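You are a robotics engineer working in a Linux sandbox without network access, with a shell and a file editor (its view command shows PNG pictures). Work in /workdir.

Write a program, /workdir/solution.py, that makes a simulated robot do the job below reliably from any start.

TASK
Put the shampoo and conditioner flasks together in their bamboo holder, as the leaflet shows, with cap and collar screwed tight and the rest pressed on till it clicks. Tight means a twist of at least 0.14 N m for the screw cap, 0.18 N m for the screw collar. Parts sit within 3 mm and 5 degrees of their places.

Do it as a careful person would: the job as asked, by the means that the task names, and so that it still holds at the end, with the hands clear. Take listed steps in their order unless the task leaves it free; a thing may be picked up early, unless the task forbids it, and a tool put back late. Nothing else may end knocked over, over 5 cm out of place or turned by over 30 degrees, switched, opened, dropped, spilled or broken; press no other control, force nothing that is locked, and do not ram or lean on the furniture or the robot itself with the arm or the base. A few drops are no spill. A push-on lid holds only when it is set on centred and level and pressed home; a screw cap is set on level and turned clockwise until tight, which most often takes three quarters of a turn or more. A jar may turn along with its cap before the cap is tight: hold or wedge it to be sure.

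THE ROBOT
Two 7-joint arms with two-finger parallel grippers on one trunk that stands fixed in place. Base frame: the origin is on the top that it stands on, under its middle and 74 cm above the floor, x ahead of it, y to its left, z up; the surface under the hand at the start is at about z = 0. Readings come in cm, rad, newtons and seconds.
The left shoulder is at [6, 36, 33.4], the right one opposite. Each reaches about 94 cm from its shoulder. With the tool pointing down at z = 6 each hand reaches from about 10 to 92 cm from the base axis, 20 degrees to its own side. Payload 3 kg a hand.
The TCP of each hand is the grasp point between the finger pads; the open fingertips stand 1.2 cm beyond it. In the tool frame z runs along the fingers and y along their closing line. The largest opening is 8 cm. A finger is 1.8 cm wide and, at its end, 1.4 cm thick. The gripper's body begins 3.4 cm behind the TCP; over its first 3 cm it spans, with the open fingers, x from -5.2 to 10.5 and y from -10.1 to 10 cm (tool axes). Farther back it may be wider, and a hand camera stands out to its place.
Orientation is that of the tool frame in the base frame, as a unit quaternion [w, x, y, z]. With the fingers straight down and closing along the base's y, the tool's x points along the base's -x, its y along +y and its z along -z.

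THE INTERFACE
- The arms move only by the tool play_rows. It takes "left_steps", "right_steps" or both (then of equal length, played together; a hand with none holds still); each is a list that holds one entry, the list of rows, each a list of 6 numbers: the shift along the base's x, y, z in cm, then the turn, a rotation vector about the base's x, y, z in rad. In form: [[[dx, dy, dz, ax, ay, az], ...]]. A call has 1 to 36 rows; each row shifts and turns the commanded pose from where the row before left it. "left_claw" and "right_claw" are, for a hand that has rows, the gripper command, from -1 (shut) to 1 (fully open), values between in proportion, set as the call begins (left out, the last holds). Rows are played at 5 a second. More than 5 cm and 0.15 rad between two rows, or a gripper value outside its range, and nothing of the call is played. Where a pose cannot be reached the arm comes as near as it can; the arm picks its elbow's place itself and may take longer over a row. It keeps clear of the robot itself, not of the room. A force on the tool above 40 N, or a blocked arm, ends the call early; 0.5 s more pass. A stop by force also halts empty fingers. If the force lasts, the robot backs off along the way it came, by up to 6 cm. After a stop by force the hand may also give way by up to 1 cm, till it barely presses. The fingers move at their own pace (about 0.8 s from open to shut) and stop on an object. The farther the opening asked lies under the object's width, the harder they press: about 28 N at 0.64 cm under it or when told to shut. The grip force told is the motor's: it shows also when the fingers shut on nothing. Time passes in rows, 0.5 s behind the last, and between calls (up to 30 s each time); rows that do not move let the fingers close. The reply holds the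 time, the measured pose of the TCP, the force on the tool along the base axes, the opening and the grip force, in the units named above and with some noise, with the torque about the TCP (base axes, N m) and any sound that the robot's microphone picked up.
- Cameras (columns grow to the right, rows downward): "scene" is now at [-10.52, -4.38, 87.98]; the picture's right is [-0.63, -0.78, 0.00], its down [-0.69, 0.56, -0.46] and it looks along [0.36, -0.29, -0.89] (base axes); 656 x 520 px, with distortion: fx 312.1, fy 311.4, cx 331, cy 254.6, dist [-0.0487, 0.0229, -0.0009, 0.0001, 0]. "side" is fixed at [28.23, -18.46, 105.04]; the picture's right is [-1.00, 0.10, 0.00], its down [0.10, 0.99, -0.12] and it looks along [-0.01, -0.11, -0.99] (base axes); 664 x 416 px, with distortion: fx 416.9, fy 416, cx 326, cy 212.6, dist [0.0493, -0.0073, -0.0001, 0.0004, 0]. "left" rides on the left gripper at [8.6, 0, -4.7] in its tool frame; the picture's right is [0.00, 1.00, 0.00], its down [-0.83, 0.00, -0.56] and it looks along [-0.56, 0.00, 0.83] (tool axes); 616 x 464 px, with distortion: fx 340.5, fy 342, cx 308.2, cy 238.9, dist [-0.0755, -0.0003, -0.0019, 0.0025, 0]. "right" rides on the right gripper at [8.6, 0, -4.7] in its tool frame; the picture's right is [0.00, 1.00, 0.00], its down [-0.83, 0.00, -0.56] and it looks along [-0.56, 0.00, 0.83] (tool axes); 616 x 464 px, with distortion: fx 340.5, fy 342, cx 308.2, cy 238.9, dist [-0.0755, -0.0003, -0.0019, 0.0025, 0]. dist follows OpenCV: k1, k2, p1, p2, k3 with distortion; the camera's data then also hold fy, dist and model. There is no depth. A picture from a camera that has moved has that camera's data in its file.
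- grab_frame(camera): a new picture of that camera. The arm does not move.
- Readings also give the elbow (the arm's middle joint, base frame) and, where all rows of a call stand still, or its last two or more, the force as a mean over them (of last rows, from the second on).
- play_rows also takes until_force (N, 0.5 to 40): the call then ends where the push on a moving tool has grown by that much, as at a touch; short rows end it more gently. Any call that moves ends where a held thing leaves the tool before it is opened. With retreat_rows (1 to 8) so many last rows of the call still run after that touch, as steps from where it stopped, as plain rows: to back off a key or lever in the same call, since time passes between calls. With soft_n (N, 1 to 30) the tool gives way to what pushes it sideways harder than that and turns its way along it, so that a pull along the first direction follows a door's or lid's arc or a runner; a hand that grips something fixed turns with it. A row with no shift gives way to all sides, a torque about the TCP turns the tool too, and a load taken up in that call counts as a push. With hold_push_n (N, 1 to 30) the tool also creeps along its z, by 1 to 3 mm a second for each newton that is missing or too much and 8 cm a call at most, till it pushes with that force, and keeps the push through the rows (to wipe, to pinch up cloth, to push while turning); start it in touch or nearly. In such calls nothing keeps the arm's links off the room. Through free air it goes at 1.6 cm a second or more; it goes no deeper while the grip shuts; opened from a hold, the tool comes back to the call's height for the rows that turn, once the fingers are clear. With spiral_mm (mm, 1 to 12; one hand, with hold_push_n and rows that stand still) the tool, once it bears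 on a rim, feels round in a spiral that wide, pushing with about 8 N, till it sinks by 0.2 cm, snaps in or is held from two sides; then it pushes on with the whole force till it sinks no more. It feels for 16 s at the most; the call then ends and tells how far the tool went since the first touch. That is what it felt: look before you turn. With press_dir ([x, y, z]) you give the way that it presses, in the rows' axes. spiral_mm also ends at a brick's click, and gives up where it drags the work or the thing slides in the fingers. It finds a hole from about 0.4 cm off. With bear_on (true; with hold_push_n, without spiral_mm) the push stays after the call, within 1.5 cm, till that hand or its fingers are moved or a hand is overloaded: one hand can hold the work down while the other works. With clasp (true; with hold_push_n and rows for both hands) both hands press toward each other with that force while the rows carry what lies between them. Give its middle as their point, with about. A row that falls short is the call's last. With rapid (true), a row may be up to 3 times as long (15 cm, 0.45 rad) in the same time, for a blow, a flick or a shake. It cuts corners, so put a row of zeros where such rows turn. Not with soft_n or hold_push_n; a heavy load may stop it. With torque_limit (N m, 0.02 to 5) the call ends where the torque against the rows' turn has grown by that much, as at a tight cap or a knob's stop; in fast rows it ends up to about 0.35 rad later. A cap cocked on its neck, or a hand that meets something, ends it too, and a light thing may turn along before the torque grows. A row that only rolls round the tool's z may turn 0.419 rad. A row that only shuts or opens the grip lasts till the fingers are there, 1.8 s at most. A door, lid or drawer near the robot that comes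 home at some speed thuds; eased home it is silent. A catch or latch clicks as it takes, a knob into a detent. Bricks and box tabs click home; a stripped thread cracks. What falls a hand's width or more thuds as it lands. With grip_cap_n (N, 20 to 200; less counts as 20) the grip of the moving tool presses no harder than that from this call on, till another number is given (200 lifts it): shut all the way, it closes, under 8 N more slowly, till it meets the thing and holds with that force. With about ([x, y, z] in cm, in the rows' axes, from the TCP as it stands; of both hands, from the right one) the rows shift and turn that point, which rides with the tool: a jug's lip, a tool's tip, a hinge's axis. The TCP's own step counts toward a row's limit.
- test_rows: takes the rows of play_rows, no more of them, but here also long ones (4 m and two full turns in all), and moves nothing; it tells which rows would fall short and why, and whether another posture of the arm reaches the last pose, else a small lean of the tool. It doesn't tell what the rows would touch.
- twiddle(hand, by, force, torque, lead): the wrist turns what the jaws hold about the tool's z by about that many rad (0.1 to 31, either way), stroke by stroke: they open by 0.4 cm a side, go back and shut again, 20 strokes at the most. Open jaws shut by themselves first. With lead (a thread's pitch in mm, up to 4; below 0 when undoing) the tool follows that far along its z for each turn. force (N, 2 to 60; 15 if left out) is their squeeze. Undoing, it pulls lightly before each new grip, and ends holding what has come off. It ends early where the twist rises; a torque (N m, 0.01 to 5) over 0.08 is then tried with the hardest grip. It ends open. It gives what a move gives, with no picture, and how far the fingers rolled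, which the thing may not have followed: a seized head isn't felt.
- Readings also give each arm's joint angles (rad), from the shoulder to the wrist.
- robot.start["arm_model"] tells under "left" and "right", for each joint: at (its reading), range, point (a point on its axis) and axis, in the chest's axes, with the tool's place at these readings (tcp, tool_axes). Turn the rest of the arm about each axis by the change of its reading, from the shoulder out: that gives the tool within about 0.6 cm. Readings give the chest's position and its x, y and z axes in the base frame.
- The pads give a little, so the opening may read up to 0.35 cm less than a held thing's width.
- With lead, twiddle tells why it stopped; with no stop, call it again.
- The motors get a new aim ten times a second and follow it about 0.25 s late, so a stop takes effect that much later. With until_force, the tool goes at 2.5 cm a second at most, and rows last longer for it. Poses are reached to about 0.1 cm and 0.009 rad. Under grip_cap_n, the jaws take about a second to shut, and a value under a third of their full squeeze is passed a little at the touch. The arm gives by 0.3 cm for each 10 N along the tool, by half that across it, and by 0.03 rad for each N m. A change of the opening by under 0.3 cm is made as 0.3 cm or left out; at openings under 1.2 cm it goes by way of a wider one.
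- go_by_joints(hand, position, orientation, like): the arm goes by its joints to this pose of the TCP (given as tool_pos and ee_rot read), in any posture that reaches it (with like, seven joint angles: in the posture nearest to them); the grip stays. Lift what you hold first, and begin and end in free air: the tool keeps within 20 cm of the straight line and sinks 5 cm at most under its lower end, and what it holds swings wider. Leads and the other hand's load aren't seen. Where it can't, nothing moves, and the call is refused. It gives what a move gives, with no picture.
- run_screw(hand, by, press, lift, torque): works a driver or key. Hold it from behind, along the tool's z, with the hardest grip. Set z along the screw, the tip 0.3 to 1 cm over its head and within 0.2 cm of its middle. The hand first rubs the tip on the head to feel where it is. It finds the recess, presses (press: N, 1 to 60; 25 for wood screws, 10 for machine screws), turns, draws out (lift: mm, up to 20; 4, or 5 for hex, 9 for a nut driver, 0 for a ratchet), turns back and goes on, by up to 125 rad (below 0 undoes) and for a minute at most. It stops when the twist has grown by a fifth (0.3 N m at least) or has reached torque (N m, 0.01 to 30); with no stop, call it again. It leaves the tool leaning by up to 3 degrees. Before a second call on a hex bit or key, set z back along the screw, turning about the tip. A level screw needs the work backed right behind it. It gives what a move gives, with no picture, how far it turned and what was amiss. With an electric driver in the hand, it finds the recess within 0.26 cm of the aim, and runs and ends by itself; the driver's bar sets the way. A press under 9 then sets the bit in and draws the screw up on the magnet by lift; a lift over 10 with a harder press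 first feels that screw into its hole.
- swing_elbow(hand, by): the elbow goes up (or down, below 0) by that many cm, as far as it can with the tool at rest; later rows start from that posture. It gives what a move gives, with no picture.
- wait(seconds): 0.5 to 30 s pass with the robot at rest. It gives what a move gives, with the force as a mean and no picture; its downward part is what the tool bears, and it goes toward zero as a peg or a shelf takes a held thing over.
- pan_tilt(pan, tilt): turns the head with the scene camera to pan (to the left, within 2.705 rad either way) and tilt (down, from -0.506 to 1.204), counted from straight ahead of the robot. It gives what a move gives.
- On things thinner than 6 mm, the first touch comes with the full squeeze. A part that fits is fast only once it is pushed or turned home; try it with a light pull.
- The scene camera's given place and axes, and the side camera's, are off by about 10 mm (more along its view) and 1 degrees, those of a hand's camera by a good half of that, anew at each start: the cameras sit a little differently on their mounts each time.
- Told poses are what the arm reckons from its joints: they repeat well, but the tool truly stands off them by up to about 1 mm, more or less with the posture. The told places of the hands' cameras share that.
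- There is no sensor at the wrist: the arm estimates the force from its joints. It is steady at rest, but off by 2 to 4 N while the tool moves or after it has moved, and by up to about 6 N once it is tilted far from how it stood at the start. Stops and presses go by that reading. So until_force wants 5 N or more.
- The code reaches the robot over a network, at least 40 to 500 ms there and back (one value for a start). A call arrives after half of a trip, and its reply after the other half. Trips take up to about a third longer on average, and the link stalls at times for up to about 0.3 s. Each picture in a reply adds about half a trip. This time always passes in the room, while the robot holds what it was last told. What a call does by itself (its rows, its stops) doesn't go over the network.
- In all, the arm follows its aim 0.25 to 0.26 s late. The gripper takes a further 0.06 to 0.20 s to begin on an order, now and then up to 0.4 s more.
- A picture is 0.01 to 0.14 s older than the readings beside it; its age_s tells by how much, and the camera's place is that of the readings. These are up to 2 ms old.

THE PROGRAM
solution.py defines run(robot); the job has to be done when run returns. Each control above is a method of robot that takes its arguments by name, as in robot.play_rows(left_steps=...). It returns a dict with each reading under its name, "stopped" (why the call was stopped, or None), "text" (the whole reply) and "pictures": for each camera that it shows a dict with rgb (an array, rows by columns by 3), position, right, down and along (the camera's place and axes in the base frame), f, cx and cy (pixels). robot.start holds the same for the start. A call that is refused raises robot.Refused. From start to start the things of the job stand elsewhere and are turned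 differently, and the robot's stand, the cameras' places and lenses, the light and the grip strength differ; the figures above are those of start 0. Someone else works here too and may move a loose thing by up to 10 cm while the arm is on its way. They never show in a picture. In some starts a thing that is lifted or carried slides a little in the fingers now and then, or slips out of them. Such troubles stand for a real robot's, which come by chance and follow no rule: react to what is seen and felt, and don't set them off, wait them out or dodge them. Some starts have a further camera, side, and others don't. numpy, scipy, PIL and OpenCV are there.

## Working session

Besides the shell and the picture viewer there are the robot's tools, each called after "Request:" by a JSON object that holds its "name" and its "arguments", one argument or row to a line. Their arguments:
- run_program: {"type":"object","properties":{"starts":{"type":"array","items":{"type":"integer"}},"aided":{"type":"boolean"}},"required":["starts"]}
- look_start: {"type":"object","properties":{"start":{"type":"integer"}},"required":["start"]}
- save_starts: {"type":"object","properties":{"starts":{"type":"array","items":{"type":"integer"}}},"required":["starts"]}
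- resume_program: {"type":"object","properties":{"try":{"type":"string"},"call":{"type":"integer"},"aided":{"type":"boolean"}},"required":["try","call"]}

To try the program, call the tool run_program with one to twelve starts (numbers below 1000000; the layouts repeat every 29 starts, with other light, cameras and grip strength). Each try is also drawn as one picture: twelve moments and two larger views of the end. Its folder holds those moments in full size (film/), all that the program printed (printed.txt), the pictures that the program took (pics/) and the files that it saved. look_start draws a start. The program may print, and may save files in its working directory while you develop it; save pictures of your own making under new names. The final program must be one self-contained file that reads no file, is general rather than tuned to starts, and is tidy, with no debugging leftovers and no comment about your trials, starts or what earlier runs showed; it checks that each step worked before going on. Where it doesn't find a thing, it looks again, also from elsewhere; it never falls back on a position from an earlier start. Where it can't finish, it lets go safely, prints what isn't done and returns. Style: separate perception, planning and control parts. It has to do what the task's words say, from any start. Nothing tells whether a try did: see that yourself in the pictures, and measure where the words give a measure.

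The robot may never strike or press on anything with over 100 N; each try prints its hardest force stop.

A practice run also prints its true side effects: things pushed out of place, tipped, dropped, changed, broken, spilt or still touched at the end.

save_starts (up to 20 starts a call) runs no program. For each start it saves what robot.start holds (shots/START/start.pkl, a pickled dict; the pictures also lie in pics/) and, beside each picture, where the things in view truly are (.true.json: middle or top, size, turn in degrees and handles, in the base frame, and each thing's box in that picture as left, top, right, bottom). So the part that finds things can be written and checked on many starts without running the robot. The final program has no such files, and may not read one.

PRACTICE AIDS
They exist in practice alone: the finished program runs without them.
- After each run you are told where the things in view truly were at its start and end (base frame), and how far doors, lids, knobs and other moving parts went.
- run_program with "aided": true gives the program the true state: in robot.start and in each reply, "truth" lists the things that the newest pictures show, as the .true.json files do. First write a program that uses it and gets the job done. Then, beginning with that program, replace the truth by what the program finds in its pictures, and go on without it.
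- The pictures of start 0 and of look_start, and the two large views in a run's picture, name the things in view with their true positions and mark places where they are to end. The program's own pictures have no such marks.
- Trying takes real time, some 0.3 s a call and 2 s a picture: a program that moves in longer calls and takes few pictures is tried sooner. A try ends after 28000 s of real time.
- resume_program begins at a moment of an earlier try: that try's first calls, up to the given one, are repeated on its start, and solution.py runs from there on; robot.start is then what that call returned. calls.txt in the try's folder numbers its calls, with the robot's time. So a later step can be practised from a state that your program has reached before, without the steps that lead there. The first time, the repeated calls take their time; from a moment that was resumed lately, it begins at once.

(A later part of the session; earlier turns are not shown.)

```bash
cd /workdir; ls dev; wc -l dev/k_*.py solution.py; ls runs | tail -12
```

```text
ba.py
build.sh
calls.py
d2.py
d3.py
data.py
diag.py
draw.py
explore2.py
explore_base.py
fake.py
fakeall.sh
feas.py
feas.sh
held.sh
k_arm.py
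k_arms.py
k_coll.py
k_eyes.py
k_fit.py
k_geom.py
k_head.py
k_job.py
k_model.py
k_parts.py
k_plan.py
k_see.py
k_view.py
kin0.py
lib.py
mast.py
mont.py
p_col.py
probe_an.py
probe_an2.py
probe_an3.py
rect.py
sub.py
t_ask.py
t_cal.py
t_cal2.py
t_carry.py
t_col.py
t_crop.py
t_det.py
t_det2.py
t_dev.py
t_drop.py
t_flip.py
t_grip.py
t_held.py
t_held2.py
t_held3.py
t_held4.py
t_hem.py
t_hit.py
t_pad.py
t_replay.py
t_rest.py
t_route.py
t_route2.py
t_shape.py
t_state.py
t_sup.py
t_swing.py
train.py
vis.py
why.py
x_eyes.py
x_geo.py
x_log.py
x_phys.py
x_phys2.py
x_phys3.py
x_probe.py
x_rig.py
x_watch.py
   111 dev/k_arm.py
   138 dev/k_arms.py
   265 dev/k_coll.py
   181 dev/k_eyes.py
   132 dev/k_fit.py
    85 dev/k_geom.py
     8 dev/k_head.py
   515 dev/k_job.py
   145 dev/k_model.py
   190 dev/k_parts.py
   514 dev/k_plan.py
   155 dev/k_see.py
   214 dev/k_view.py
  2768 solution.py
  5421 total
020_start148
020_start149
020_start150
020_start151
021_start152
021_start153
021_start154
021_start155
021_start156
021_start157
021_start165
021_start174
```

```bash
cd /workdir/dev; cat k_head.py k_geom.py k_parts.py k_arm.py k_coll.py
```

```text
"""Puts the shampoo and conditioner flasks together in their bamboo holder.

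Perception lays models of the things on the colours and edges of the pictures.
Planning chooses hands, grasps, postures and routes that keep clear of them.
Control takes the leaflet's steps in order: it looks, grasps, sets on by touch,
presses or screws, and checks each step before it goes on to the next.
"""

import contextlib
import copy
import functools
import itertools
import math
import re
from collections import namedtuple

import cv2
import numpy as np
from scipy.ndimage import map_coordinates
from scipy.spatial import KDTree
from scipy.spatial.transform import Rotation

PI = math.pi
UP = np.array([0.0, 0.0, 1.0])
HANDS = ("left", "right")


# --------------------------------------------------------------------------
# Geometry (cm, rad; a pose is a 4 x 4 matrix)
# --------------------------------------------------------------------------

def unit(v):
    v = np.asarray(v, float)
    return v / (np.linalg.norm(v, axis=-1, keepdims=True) + 1e-12)


def pose(position=(0, 0, 0), rotation=None):
    T = np.eye(4)
    T[:3, 3] = position
    if rotation is not None:
        T[:3, :3] = rotation
    return T


def turn(rotvec):
    return Rotation.from_rotvec(rotvec).as_matrix()


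def rotvec_of(R):
    return Rotation.from_matrix(R).as_rotvec()


def yawed(angle):
    return turn([0, 0, angle])


def inverse(T):
    return pose(-T[:3, :3].T @ T[:3, 3], T[:3, :3].T)


def apply(T, points):
    return np.asarray(points, float) @ T[:3, :3].T + T[:3, 3]


def shifted(T, shift):
    return pose(T[:3, 3] + shift, T[:3, :3])


def backed(T, distance):
    """The tool pose T drawn back along its own z."""
    return shifted(T, -distance * T[:3, 2])


def pose_gap(A, B):
    """Shift and turn (base axes) that take pose A to pose B."""
    return np.r_[B[:3, 3] - A[:3, 3], rotvec_of(B[:3, :3] @ A[:3, :3].T)]


def stepped(T, gap):
    return pose(T[:3, 3] + gap[:3], turn(gap[3:]) @ T[:3, :3])


def tilt_of(T):
    return math.acos(np.clip(T[2, 2], -1, 1))


def heading_of(T):
    return math.atan2(T[1, 0], T[0, 0])


def tool_down(heading):
    """Tool orientation with the fingers down and the camera looking along heading."""
    return yawed(heading) @ np.diag([-1.0, 1.0, -1.0])


# --------------------------------------------------------------------------
# The kit: shapes, and the leaflet's steps. A thing's origin is the middle of
# its foot, z runs up its axis and x along its longer side.
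# --------------------------------------------------------------------------

WHITE, TEAL, PURPLE, ORANGE, YELLOW, BAMBOO, WOOD, SHADE = range(8)
OVAL_POWER = 2.5
MOVED = 1.5         # a thing this far off its place has been moved

Rest = namedtuple("Rest", "tilt least most pose")     # a part that leans by least to most settles in this pose


class Shape:
    """A round or oval body: rings (z, half length, half width, colour above) up its outside, and its bores."""

    def __init__(self, rings, top_bore=None, foot_bore=None, label_gap=0.0):
        self.rings = np.array(rings, float)
        self.top_bore, self.foot_bore, self.label_gap = top_bore, foot_bore, label_gap
        self.height = self.rings[-1, 0]
        self.length, self.width = 2 * self.rings[:, 1].max(), 2 * self.rings[:, 2].max()
        self.round = self.length == self.width
        self.hull = np.vstack([ring_points(*ring[:3], np.arange(24) * PI / 12) for ring in self.rings])
        self.rests = self.find_rests()

    def find_rests(self):
        """The ways the body can stand or lie on the table, from upright to upside down."""
        z, a, b = self.rings[:, :3].T
        bulk = np.diff(z) * (a[1:] + a[:-1]) * (b[1:] + b[:-1])
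        weight = bulk @ (z[1:] + z[:-1]) / 2 / bulk.sum()
        tilts = np.radians(np.arange(181))
        level = (np.outer(np.sin(tilts), b) + np.outer(np.cos(tilts), weight - z)).max(1)
        crests = [0] + [k for k in range(1, 180) if level[k] == level[max(0, k - 8):k + 9].max()] + [180]
        rests = []
        for first, last in zip(crests, crests[1:]):
            tilt = tilts[first + level[first:last + 1].argmin()]
            rests.append(Rest(tilt, tilts[first], tilts[last], self.grounded(turn([tilt, 0, 0]))))
        return rests

    def grounded(self, R):
        """The pose, turned by R, in which the body touches the table with its middle over the origin."""
        return pose([*(-R[:2, 2] * self.height / 2), -(self.hull @ R[2]).min()], R)

    def rest_for(self, T):
        return next(rest for rest in self.rests if tilt_of(T) <= rest.most)


def ring_points(z, a, b, angles):
    """Points on a circle, or on an oval that is a little fuller than an ellipse."""
    power = 2 if a == b else OVAL_POWER
    c, s = np.cos(angles), np.sin(angles)
    scale = (np.abs(c) ** power + np.abs(s) ** power) ** (-1 / power)
    return np.c_[a * c * scale, b * s * scale, np.full(len(angles), z)]


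def round_shape(colour, rings, top_bore=None, foot_bore=None):
    bores = [bore and (bore[0], bore[0], bore[1]) for bore in (top_bore, foot_bore)]
    return Shape([(z, radius, radius, colour) for z, radius in rings], *bores)


def flask_shape(colour, neck, bore):
    return Shape([(0, 2.93, 1.72, WHITE), (0.25, 3.13, 1.92, WHITE), (3.4, 3.2, 1.97, colour), (9.0, 3.32, 2.05, WHITE),
                  (12.75, 3.4, 2.1, WHITE), (12.75, 3.21, 1.91, WHITE), (13.3, 3.21, 1.91, WHITE),
                  (13.65, neck, neck, WHITE), (15.02, neck, neck, WHITE)], (bore, bore, 3.0), label_gap=0.55)


def top_shape(colour, a, b, height, seam, chamfer):
    return Shape([(0, a, b, colour), (seam - 0.04, a, b, SHADE), (seam + 0.04, a, b, colour), (height - 0.29, a, b, colour),
                  (height, a - chamfer, b - chamfer, colour)], foot_bore=(a - 0.16, b - 0.16, height - 0.4))


HOLDER, LEAFLET, SHAMPOO, CONDITIONER = "flask holder", "leaflet", "shampoo flask", "conditioner flask"
HOLDER_SIZE = np.array([21.0, 9.0, 4.2])
LEAFLET_SIZE = (42.0, 29.7)
LEAFLET_SHEET = pose([0, -9.65, 0], turn([-0.47, 0, 0]))     # the sheet rises along z from its lower edge

SHAPES = {
    SHAMPOO: flask_shape(TEAL, 1.2, 0.98),
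    CONDITIONER: flask_shape(PURPLE, 1.54, 1.33),
    "neck plug": round_shape(ORANGE, [(0, 0.87), (0.8, 0.87), (0.8, 1.125), (1.68, 1.125)], (0.835, 0.7)),
    "inner vial": round_shape(YELLOW, [(0, 1.28), (3.6, 1.28), (3.6, 1.53), (3.8, 1.53), (3.8, 1.26), (4.63, 1.26)],
                              (1.035, 4.4)),
    "screw cap": round_shape(TEAL, [(0, 1.47), (2.27, 1.47)], None, (1.25, 2.1)),
    "nozzle insert": round_shape(WHITE, [(0, 1.0), (0.62, 1.0), (0.62, 1.27), (0.8, 1.27), (0.8, 0.62), (1.8, 0.62),
                                         (1.94, 0.42)], (0.18, 1.0)),
    "screw collar": round_shape(PURPLE, [(0, 1.81), (1.7, 1.81)], (1.28, 0.2), (1.6, 1.51)),
    "oval compartment": Shape([(0, 3.4, 2.1, WHITE), (3.17, 3.4, 2.1, TEAL), (3.8, 3.4, 2.1, WHITE), (4.05, 3.4, 2.1, WHITE),
                               (4.05, 3.2, 1.9, WHITE), (5.0, 3.2, 1.9, WHITE), (5.16, 3.03, 1.73, WHITE),
                               (5.16, 0.71, 0.71, WHITE), (5.42, 0.71, 0.71, WHITE)], (0.5, 0.5, 1.0), (3.3, 2.0, 3.8)),
    "tall flask top": top_shape(PURPLE, 3.39, 2.08, 6.43, 5.44, 0.39),
    "short flask top": top_shape(TEAL, 3.3, 2.02, 2.43, 1.34, 0.3),
}

# base and seat: where the part ends; grip: height of the TCP on it; twist: torque to screw it with
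Step = namedtuple("Step", "name base seat fixing grip twist", defaults=(None,))
STEPS = [
    Step(SHAMPOO, HOLDER, (-5.2, 0.45, 1.3), "set", 12.2),
    Step(CONDITIONER, HOLDER, (5.2, 0.45, 1.3), "set", 12.2),
    Step("neck plug", SHAMPOO, (0, 0, 14.2), "press", 2.15),
    Step("inner vial", CONDITIONER, (0, 0, 11.5), "press", 5.15),
    Step("screw cap", SHAMPOO, (0, 0, 13.9), "screw", 2.0, 0.20),
    Step("nozzle insert", CONDITIONER, (0, 0, 15.6), "press", 2.25),
    Step("screw collar", CONDITIONER, (0, 0, 13.9), "screw", 1.6, 0.25),
    Step("oval compartment", SHAMPOO, (0, 0, 12.75), "press", 2.8),
    Step("tall flask top", CONDITIONER, (0, 0, 12.75), "press", 4.2),
    Step("short flask top", SHAMPOO, (0, 0, 16.8), "press", 1.7),
]


def step_of(name):
    return next(step for step in STEPS if step.name == name)


def likenesses(shape):
    """The turns about its axis after which a part looks the same."""
    return [pose(rotation=yawed(a)) for a in (np.arange(24) * PI / 12 if shape.round else (0, PI))]


def nearest_likeness(shape, T, wanted):
    """Pose T of a part, turned about its axis to the likeness nearest to the wanted pose."""
    R = T[:3, :3].T @ wanted[:3, :3]
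    angle = math.atan2(R[1, 0] - R[0, 1], R[0, 0] + R[1, 1])
    return T @ pose(rotation=yawed(angle if shape.round else PI * round(angle / PI)))


def middle_of(name, T):
    return apply(T, [0, 0, (SHAPES[name].height if name in SHAPES else HOLDER_SIZE[2]) / 2])


def apart(name, A, B):
    """How far a thing's points lie apart, roughly, between two of its poses."""
    A = nearest_likeness(SHAPES[name], A, B) if name in SHAPES else A
    return np.linalg.norm(middle_of(name, A) - middle_of(name, B)) + 3 * np.linalg.norm(pose_gap(A, B)[3:])


class World:
    """What is known of the things: their poses, how far off these may be, and which parts sit on which."""

    def __init__(self):
        self.poses, self.doubts, self.bases, self.lost, self.table_marks = {}, {}, {}, set(), []
        self.unsure = set()     # things that have been seen from one place only

    def carried_by(self, name):
        """The parts that move along with a thing."""
        on_it = [part for part, base in self.bases.items() if base == name]
        return on_it + [upper for part in on_it for upper in self.carried_by(part)]

    def put(self, name, T, doubt=0.5):
        if name in self.poses:
            change = T @ inverse(self.poses[name])
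            for part in self.carried_by(name):
                self.poses[part] = change @ self.poses[part]
        self.poses[name], self.doubts[name] = T, doubt
        self.lost.discard(name)
        self.table_marks.append(T[:2, 3])

    def fix(self, step):
        """Notes that a step's part now sits on its base."""
        self.poses[step.name], self.doubts[step.name] = self.seat(step), self.doubts[step.base]
        self.bases[step.name] = step.base

    def lose(self, name, near=None):
        """Notes that a thing is no longer where it was; near is a pose to search from."""
        self.lost.add(name)
        self.bases.pop(name, None)
        self.unsure.discard(name)
        if near is not None:
            self.poses[name] = pose(near[:3, 3] * [1, 1, 0])

    def missing(self, held=None):
        names = [HOLDER, LEAFLET] + [step.name for step in STEPS]
        return [name for name in names if name != held and (name in self.lost or name not in self.poses)]

    def loose(self):
        """The steps whose parts lie at known places on the table."""
        return [step for step in STEPS if step.name in self.poses and step.name not in self.bases]

    def seat(self, step):
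        return self.poses[step.base] @ pose(step.seat)

    def stack(self, step):
        """The things that a step's part is put into or over."""
        return [HOLDER] if step.base == HOLDER else [step.base] + self.carried_by(step.base)

    def free_height(self, step):
        """How far above its seat a part is clear of them."""
        tops = [2 * middle_of(name, self.poses[name])[2] - self.poses[name][2, 3]
                for name in self.stack(step) if name != step.name]
        return max(tops) - self.seat(step)[2, 3]


# --------------------------------------------------------------------------
# Planning: arm kinematics. The left arm is the mirror image of the right one.
# --------------------------------------------------------------------------

LINKS = [(0, 33.4, 0), (0, 0, -PI / 2), (0, 31.6, PI / 2), (8.25, 0, PI / 2),
         (-8.25, 38.4, -PI / 2), (0, 0, PI / 2), (8.8, 0, PI / 2)]   # a, d, alpha
JOINT_SIGN = np.array([1, 1, 1, -1, 1, -1, 1.0])
JOINT_ZERO = np.array([0, 0, 0, 0, 0, PI, PI / 4])
JOINT_LOW = np.array([-2.862, -1.728, -2.862, 0.105, -2.862, -0.576, -3.648])
JOINT_HIGH = np.array([2.862, 1.728, 2.862, 2.95, 2.862, 3.124, 2.077])
WRIST_BEND = 5
ARM_BASE = pose([6, -36, 0])
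WRIST_TO_TCP = pose([0, 0, 20.71], yawed(3 * PI / 4))
MIRROR = np.diag([1.0, -1, 1, 1])


def link_step(index, angle):
    a, d, alpha = LINKS[index]
    ca, sa, c, s = math.cos(alpha), math.sin(alpha), np.cos(angle), np.sin(angle)
    T = np.zeros(np.shape(angle) + (4, 4))
    T[..., 0, 0], T[..., 0, 1], T[..., 0, 3] = c, -s, a
    T[..., 1, 0], T[..., 1, 1], T[..., 1, 2], T[..., 1, 3] = s * ca, c * ca, -sa, -sa * d
    T[..., 2, 0], T[..., 2, 1], T[..., 2, 2], T[..., 2, 3] = s * sa, c * sa, ca, ca * d
    T[..., 3, 3] = 1
    return T


def link_frames(hand, joints):
    """Frames (n, 9, 4, 4) of the base, the seven links and the tool for n postures."""
    angles = np.atleast_2d(joints) * JOINT_SIGN + JOINT_ZERO
    frames = [np.broadcast_to(ARM_BASE, (len(angles), 4, 4))]
    for i in range(7):
        frames.append(frames[-1] @ link_step(i, angles[:, i]))
    frames.append(frames[-1] @ WRIST_TO_TCP)
    frames = np.stack(frames, 1)
    if hand == "left":
        frames = MIRROR @ frames
        frames[:, 8] = frames[:, 8] @ MIRROR
    return frames


def tool_at(hand, joints):
    return link_frames(hand, joints)[0, 8]


def foot_of(hand):
    return (MIRROR @ ARM_BASE if hand == "left" else ARM_BASE)[:3, 3]


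def joint_room(joints):
    return np.minimum(joints - JOINT_LOW, JOINT_HIGH - joints).min(-1)


def postures(hand, T, step=0.06):
    """Postures (n, 7) that put the tool at T, sampled along the arm's spare freedom."""
    if hand == "left":
        T = MIRROR @ T @ MIRROR
    q7 = np.tile(np.arange(-2.84, 2.85, step), 2)
    branch = np.repeat([1.0, -1.0], len(q7) // 2)
    F6 = inverse(ARM_BASE) @ T @ inverse(WRIST_TO_TCP) @ np.linalg.inv(link_step(6, q7))
    R6 = F6[:, :3, :3]
    v = np.einsum("nji,nj->ni", R6, [0, 0, LINKS[0][1]] - F6[:, :3, 3])
    upper, fore, offset = LINKS[2][1], LINKS[4][1], LINKS[3][0]
    l1, l2 = math.hypot(upper, offset), math.hypot(fore, offset)
    with np.errstate(invalid="ignore", divide="ignore"):
        inner = np.arccos((l1 ** 2 + l2 ** 2 - (v ** 2).sum(1)) / (2 * l1 * l2))
        q4 = inner - PI - math.atan2(offset, upper) - math.atan2(offset, fore)
        sx = offset - offset * np.cos(q4) - upper * np.sin(q4)
        sz = -fore + offset * np.sin(q4) - upper * np.cos(q4)
        q6 = np.arctan2(v[:, 0], v[:, 1]) + branch * np.arccos(sz / np.hypot(v[:, 0], v[:, 1]))
        q6 = (q6 + 1) % (2 * PI) - 1
        q5 = np.arctan2(v[:, 2] / sx, (v[:, 0] * np.cos(q6) - v[:, 1] * np.sin(q6)) / sx)
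    ok = np.isfinite(q5)
    q4, q5, q6, q7 = q4[ok], q5[ok], q6[ok], q7[ok]
    R3 = R6[ok] @ (link_step(3, q4) @ link_step(4, q5) @ link_step(5, q6))[:, :3, :3].transpose(0, 2, 1)
    found = []
< truncated lines 362-363 >
...np.arccos(np.clip(R3[:, 2, 2], -1, 1)),
                           np.arctan2(s * R3[:, 2, 1], -s * R3[:, 2, 0]), q4, q5, q6, q7])
    joints = (np.vstack(found) - JOINT_ZERO) * JOINT_SIGN
    return joints[joint_room(joints) > 0]


def follow(hand, joints, target, spacing=2.0):
    """Postures along the tool's straight way to target, or None where the joints give out."""
    start = tool_at(hand, joints)
    gap = pose_gap(start, target)
    count = max(1, math.ceil(max(np.linalg.norm(gap[:3]) / spacing, np.linalg.norm(gap[3:]) / 0.12)))
    sign = JOINT_SIGN * (-1 if hand == "left" else 1)
    weight = np.r_[np.full(3, 0.03), np.ones(3)]
    way, q = [], np.array(joints, float)
    for k in range(1, count + 1):
        goal = stepped(start, gap * k / count)
        for _ in range(8):
            frames = link_frames(hand, q)[0]
            error = pose_gap(frames[8], goal) * weight
            if np.abs(error).max() < 2e-3:
                break
            axes = frames[1:8, :3, 2] * sign[:, None]
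            J = np.c_[np.cross(axes, frames[8, :3, 3] - frames[1:8, :3, 3]), axes].T * weight[:, None]
            room = np.minimum(q - JOINT_LOW, JOINT_HIGH - q)
            ease = np.clip(room / 0.25, 0.05, 1) ** 2
            q = q + ease * (J.T @ np.linalg.solve((J * ease) @ J.T + 1e-4 * np.eye(6), error))
        else:
            return None
        if joint_room(q) < 0.02:
            return None
        way.append(q)
    return np.array(way)


# --------------------------------------------------------------------------
# Planning: free space. The robot is a set of spheres, things are rounded boxes.
# --------------------------------------------------------------------------

ARM_SPHERES = np.array([   # link, x, y, z, radius
    (1, 0, 0, -18, 5.9), (1, 0, 0, -14, 5.9), (1, 0, -1, -9.5, 6), (1, 0, -3, -4, 6.3),
    (1, 0, -7.5, 0, 6), (2, 0, 0, 2, 6), (2, 0, 0, 7.5, 6), (2, 0, -6, 3, 6), (2, 0, -12, 0, 6), (2, 0, -17, 0, 6),
    (3, 0, 0, -10, 6), (3, 0, 0, -6, 5), (3, 8, 6, 0, 5.5), (3, 8, 2, 0, 5.5),
    (4, 0, 0, 2, 5.5), (4, 0, 0, 6, 5.5), (4, -8, 6, 0, 5.5), (4, -8, 9.5, 0, 6),
    (5, 0, 0, -22, 6), (5, 0, 5, -18, 5), (5, 0, 8, -14, 3.3), (5, 0, 9, -9, 3.5), (5, 0, 9.5, -5, 3.7),
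    (5, 0, 7.5, 0, 5.8), (5, 0, 4.5, 0, 5.5), (6, 0, 0, 0, 5), (6, 8.5, -1, 0, 5), (6, 8, 3.5, 0, 5.2),
    (7, 0, 0, 7, 4.8), (7, 3, 3, 8, 3), (7, 5, 5, 8.5, 2.6)], float)
SPHERE_LINK = ARM_SPHERES[:, 0].astype(int)
TRUNK = SPHERE_LINK <= 2
FOREARM = SPHERE_LINK >= 5
FINGER_REACH = 1.2      # fingertips beyond the TCP
PALM_DEPTH = 3.4        # gripper body behind the TCP
WIDEST = 8.0
FINGER_SPHERES = 16
CAMERA_PLACE = np.array([8.6, 0, -4.7])
CAMERA_SIGHT = unit([-0.562, 0, 0.827])
CAMERA_AXES = np.c_[[0, 1, 0], np.cross(CAMERA_SIGHT, [0, 1, 0]), CAMERA_SIGHT]


def spheres_in(low, high, radius):
    """Spheres (n, 4) that fill a box."""
    axes = []
    for a, b in zip(low, high):
        count = math.ceil((b - a - 2 * radius) / (1.3 * radius) - 1e-6) + 1
        axes.append(np.linspace(a + radius, b - radius, count) if count > 1 else [(a + b) / 2])
    centres = np.stack(np.meshgrid(*axes, indexing="ij"), -1).reshape(-1, 3)
    return np.c_[centres, np.full(len(centres), radius)]


HAND_SPHERES = np.vstack([
    spheres_in((-2.1, -10.3, -6.0), (2.1, 10.3, -PALM_DEPTH), 1.3),
    spheres_in((-3.1, -10.4, -11.0), (3.1, 10.4, -4.8), 3.1),
    spheres_in((-5.4, -2.1, -7.9), (-3.0, 2.1, -3.6), 1.2),
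    [(9.2, 0, -5.6, 1.9), (6.6, 0, -7.2, 1.3), (4.4, 0, -8.6, 1.3)]])


def tool_spheres(opening, load=None):
    """Spheres of the gripper, and of what it carries, in the tool frame."""
    half = opening / 2
    fingers = [(x, side * (half + y), z, r) for side in (-1, 1) for x in (-0.3, 0.3)
               for y, z, r in ((0.7, 0.5, 0.7), (0.8, -0.5, 0.8), (1.4, -1.6, 0.8), (1.8, -2.8, 0.9))]
    return np.vstack([fingers, HAND_SPHERES] + ([] if load is None else [load]))


def placed_spheres(frames, spheres):
    return spheres[:, :3] @ frames[..., :3, :3].swapaxes(-1, -2) + frames[..., None, :3, 3]


def arm_spheres(frames):
    local = np.c_[ARM_SPHERES[:, 1:4], np.ones(len(ARM_SPHERES))]
    return np.einsum("nsij,sj->nsi", frames[:, SPHERE_LINK, :3, :], local)


class Solid:
    """A box whose edges along its z are rounded."""

    def __init__(self, T, half, corner=0.0):
        self.T, self.corner = T, corner
        self.half = np.array(half, float) - [corner, corner, 0]

    def distance(self, points):
        d = np.abs((points - self.T[:3, 3]) @ self.T[:3, :3]) - self.half
        x, y, z = d[..., 0], d[..., 1], d[..., 2]
        flat = np.hypot(np.maximum(x, 0), np.maximum(y, 0)) + np.minimum(np.maximum(x, y), 0) - self.corner
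        return np.hypot(np.maximum(flat, 0), np.maximum(z, 0)) + np.minimum(np.maximum(flat, z), 0)


CAMERA_MAST = [Solid(pose([0, 0, 4]), (5, 5, 4.5), 5), Solid(pose([-1.7, 0, 9.85]), (8.7, 2.8, 1), 0.6),
               Solid(pose([-7, 0, 46], turn([0, -0.16, 0])), (3, 2.7, 37), 1),
               Solid(pose([-10, 0, 86]), (11, 11, 9), 11)]
ARM_FEET = [Solid(pose([x, y, half[2]]), half, corner) for y in (-36, 36) for x, half, corner in (
    (6, (9.85, 9.85, 8), 9.85), (-0.8, (8.7, 9.6, 0.9), 2), (-0.8, (8, 9, 5.5), 3))]


class Space:
    """What one hand has to keep clear of: the table, things, the mast and the other arm."""

    def __init__(self, hand, solids, other_joints=None):
        self.hand, self.solids, self.other = hand, solids + CAMERA_MAST + ARM_FEET, None
        if other_joints is not None:
            frames = link_frames(other_hand(hand), other_joints)
            tool = np.array([(0, y, -6, 6.0) for y in (-6, 0, 6)] + [(7, 0, -5, 4.5), (0, 0, 0, 6)])
            self.other = np.vstack([np.c_[arm_spheres(frames)[0], ARM_SPHERES[:, 4]],
                                    np.c_[placed_spheres(frames[0, 8], tool), tool[:, 3]]])

    @staticmethod
    def gap(centres, radii, solids, fingers=0):
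        """Clearance of sets of spheres; the first few, the fingers, may come close to the table."""
        heights = centres[..., 2] - radii
        heights[..., :fingers] += np.where(heights[..., :fingers] > 0.2, 2.0, 0.0)
        gap = heights.min(-1)
        low, high = centres.reshape(-1, 3).min(0), centres.reshape(-1, 3).max(0)
        for solid in solids:
            if solid.distance((low + high) / 2) < np.linalg.norm(high - low) / 2 + radii.max() + 5:
                gap = np.minimum(gap, (solid.distance(centres) - radii).min(-1))
        return gap

    def tool_gap(self, poses, tool):
        """Clearance of the tool alone at each pose."""
        return self.gap(placed_spheres(poses, tool), tool[:, 3], self.solids, FINGER_SPHERES)

    def arm_gap(self, joints):
        """Clearance of the arm's links in each posture, less a margin for their coarse model."""
        frames = link_frames(self.hand, joints)
        centres, radii = arm_spheres(frames), ARM_SPHERES[:, 4]
        gap = self.gap(centres[:, ~TRUNK], radii[~TRUNK], self.solids) - 0.7
        tool = np.array([(0, y, -7, 3.5) for y in (-7, -3.5, 0, 3.5, 7)] + [(9.2, 0, -5.6, 1.9), (0, 0, -1, 3)])
        outer = np.concatenate([centres[:, FOREARM], placed_spheres(frames[:, 8], tool)], 1)
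        outer_radii = np.r_[radii[FOREARM], tool[:, 3]]
        apart = np.linalg.norm(outer[:, :, None] - centres[:, None, TRUNK], axis=-1)
        gap = np.minimum(gap, (apart - outer_radii[:, None] - radii[TRUNK]).min((1, 2)) - 1.0)
        if self.other is not None:
            moving = np.concatenate([centres[:, ~TRUNK], outer[:, -len(tool):]], 1)
            apart = np.linalg.norm(moving[:, :, None] - self.other[:, :3], axis=-1)
            moving_radii = np.r_[radii[~TRUNK], tool[:, 3]]
            gap = np.minimum(gap, (apart - moving_radii[:, None] - self.other[:, 3]).min((1, 2)) - 1.3)
        return gap

    def full_gap(self, joints, tool):
        return np.minimum(self.arm_gap(joints), self.tool_gap(link_frames(self.hand, joints)[:, 8], tool))


def other_hand(hand):
    return "right" if hand == "left" else "left"


ANY_HEIGHT = (-np.inf, np.inf)
EASY_POSTURE = np.array([0.2, 0.0, 0.0, 2.1, 0.0, 1.1, -0.785])
POSTURE_WEIGHT = np.array([0.1, 0.15, 0.45, 0.05, 0.25, 0.05, 0.03])


def posture_cost(joints):
    """How awkward postures are: far from the easy one, or near a joint's end."""
    room = np.minimum(joints - JOINT_LOW, JOINT_HIGH - joints)
    return ((joints - EASY_POSTURE) ** 2) @ POSTURE_WEIGHT + (np.maximum(0, 1 - room / 0.45) ** 2).sum(-1) * 3


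def best_postures(space, T, count=1, near=None):
    """The easiest clear postures for a tool pose, with their costs."""
    joints = postures(space.hand, T)
    joints = joints[joint_room(joints) > 0.09]
    cost = posture_cost(joints)
    if near is not None:
        cost = cost + 0.15 * ((joints - near) ** 2).sum(-1)
    order = np.argsort(cost)
    for batch in (order[:48:2], order[48::4]):
        if len(batch):
            gap = space.arm_gap(joints[batch])
            total = cost[batch] + np.maximum(0, 3 - gap) * 0.3
            ranked = [(total[i], joints[batch[i]]) for i in np.argsort(total) if gap[i] > 0.3]
            if ranked:
                return ranked[:count]
    return []


def plan_route(space, start, goal, tool, low=False):
    """Postures that lead from start to goal by straight moves of the joints, well clear of things; or None."""
    wide, fair, narrow = (Router(space, start, goal, tool, margin) for margin in (2.5, 1.5, 0.7))
    route = (wide.skim() if low else None) or wide.hop() or fair.hop() or wide.search(120) or fair.search(120)
    return route or narrow.hop() or narrow.search(400) or narrow.search(600)


class Router:
    """Finds ways between two postures that keep a margin; less is let pass near the ends."""

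    def __init__(self, space, start, goal, tool, margin):
        self.space, self.ends, self.tool, self.margin = space, np.array([start, goal]), tool, margin
        self.end_gap = np.minimum(space.full_gap(self.ends, tool) - 0.25, margin)
        self.end_place = link_frames(space.hand, self.ends)[:, 8, :3, 3]

    def blocked(self, way, band):
        places = link_frames(self.space.hand, way)[:, 8, :3, 3]
        away = np.linalg.norm(places[:, None] - self.end_place, axis=-1)
        needed = np.minimum((self.end_gap + self.margin * away / 20).min(1), self.margin)
        return (self.space.full_gap(way, self.tool) < needed) | (places[:, 2] < band[0]) | (places[:, 2] > band[1])

    def advance(self, a, b, band=ANY_HEIGHT):
        """The posture up to which the straight way from a to b is clear: b itself, one short of it, or None."""
        way = np.linspace(a, b, max(3, int(np.abs(a - b).max() / 0.035)))
        for first in range(0, len(way), 16):
            blocked = self.blocked(way[first:first + 16], band)
            if blocked.any():
                last = first + blocked.argmax() - 3
                return way[last] if last > 2 else None
        return b

    def skim(self):
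        """A way on which the tool stays low, so that a thing that slips from it does not fall far."""
        start, goal = self.ends
        stops = np.linspace(start, goal, 3 + int(np.abs(goal - start).max() / 0.4))
        tools, slope = link_frames(self.space.hand, stops)[:, 8], np.linspace(*self.end_place[:, 2], len(stops))
        for lift in (2, 5, 8, 11, 14):
            heights = np.minimum(slope + lift, max(slope.max(), slope.min() + lift))
            band = (slope.min() - 1.5, heights.max() + 2.5)
            rises = [follow(self.space.hand, stop, shifted(T, (height - T[2, 3]) * UP), 4)
                     for stop, T, height in zip(stops, tools, heights)]
            if all(rise is not None for rise in rises):
                way = [start, *(rise[-1] for rise in rises), goal]
                if all(self.advance(a, b, band) is b for a, b in zip(way, way[1:])):
                    return self.shortened(way, band)
        return None

    def hop(self):
        """The straight way, or one over things: up from the start and down to the goal."""
        start, goal = self.ends
        if self.advance(start, goal) is goal:
            return [goal]
        tools = [tool_at(self.space.hand, end) for end in self.ends]
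        for height in np.arange(min(self.end_place[:, 2]) + 4, max(self.end_place[:, 2]) + 22, 4):
            rises = [follow(self.space.hand, end, shifted(T, max(0, height - T[2, 3]) * UP), 4)
                     for end, T in zip(self.ends, tools)]
            if all(rise is not None for rise in rises):
                way = [start, rises[0][-1], rises[1][-1], goal]
                if all(self.advance(a, b) is b for a, b in zip(way, way[1:])):
                    return self.shortened(way)
        return None

    def search(self, effort):
        """Grows a tree of postures from either end till they meet."""
        start, goal = self.ends
        random, trees = np.random.default_rng(effort), [[(start, None)], [(goal, None)]]
        for attempt in range(effort):
            own, share = trees[attempt % 2], random.uniform(0, 0.6)
            aim = (1 - share) * self.ends[attempt % 2] + share * self.ends[1 - attempt % 2]
            aim = (own[random.integers(len(own))][0] if attempt % 3 == 2 else aim) + random.normal(0, 0.1 + attempt / 300, 7)
            aim[[1, 3]] -= random.uniform(0, 0.5, 2)
            aim, tips = np.clip(aim, JOINT_LOW + 0.15, JOINT_HIGH - 0.15), {}
            for side in (attempt % 2, 1 - attempt % 2):
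                parent = min(trees[side], key=lambda node: np.linalg.norm(node[0] - aim))
                reached = self.advance(parent[0], aim)
                if reached is None:
                    break
                tips[side] = (reached, parent)
                trees[side].append(tips[side])
                if len(tips) == 2 and reached is aim:
                    return self.tightened(self.branch(tips[0])[::-1] + self.branch(tips[1])[1:])
                aim = reached
        return None

    def branch(self, node):
        return [] if node is None else [node[0]] + self.branch(node[1])

    def tightened(self, way):
        """Cuts the corners of a way as far as it stays clear."""
        for shares in ((0.8, 0.5, 0.25), (0.5, 0.25), (0.5, 0.25)):
            way, cut = [way[0], *self.shortened(way)], [way[0]]
            for corner, after in zip(way[1:], way[2:]):
                chords = ((corner + share * (cut[-1] - corner), corner + share * (after - corner)) for share in shares)
                cut += next((chord for chord in chords if self.advance(*chord) is chord[1]), [corner])
            way = cut + way[-1:]
        return self.shortened(way)

    def shortened(self, way, band=ANY_HEIGHT):
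        kept = [0]
        while kept[-1] < len(way) - 1:
            kept.append(next(k for k in range(len(way) - 1, kept[-1], -1)
                             if k == kept[-1] + 1 or self.advance(way[kept[-1]], way[k], band) is way[k]))
        return [way[k] for k in kept[1:]]
```

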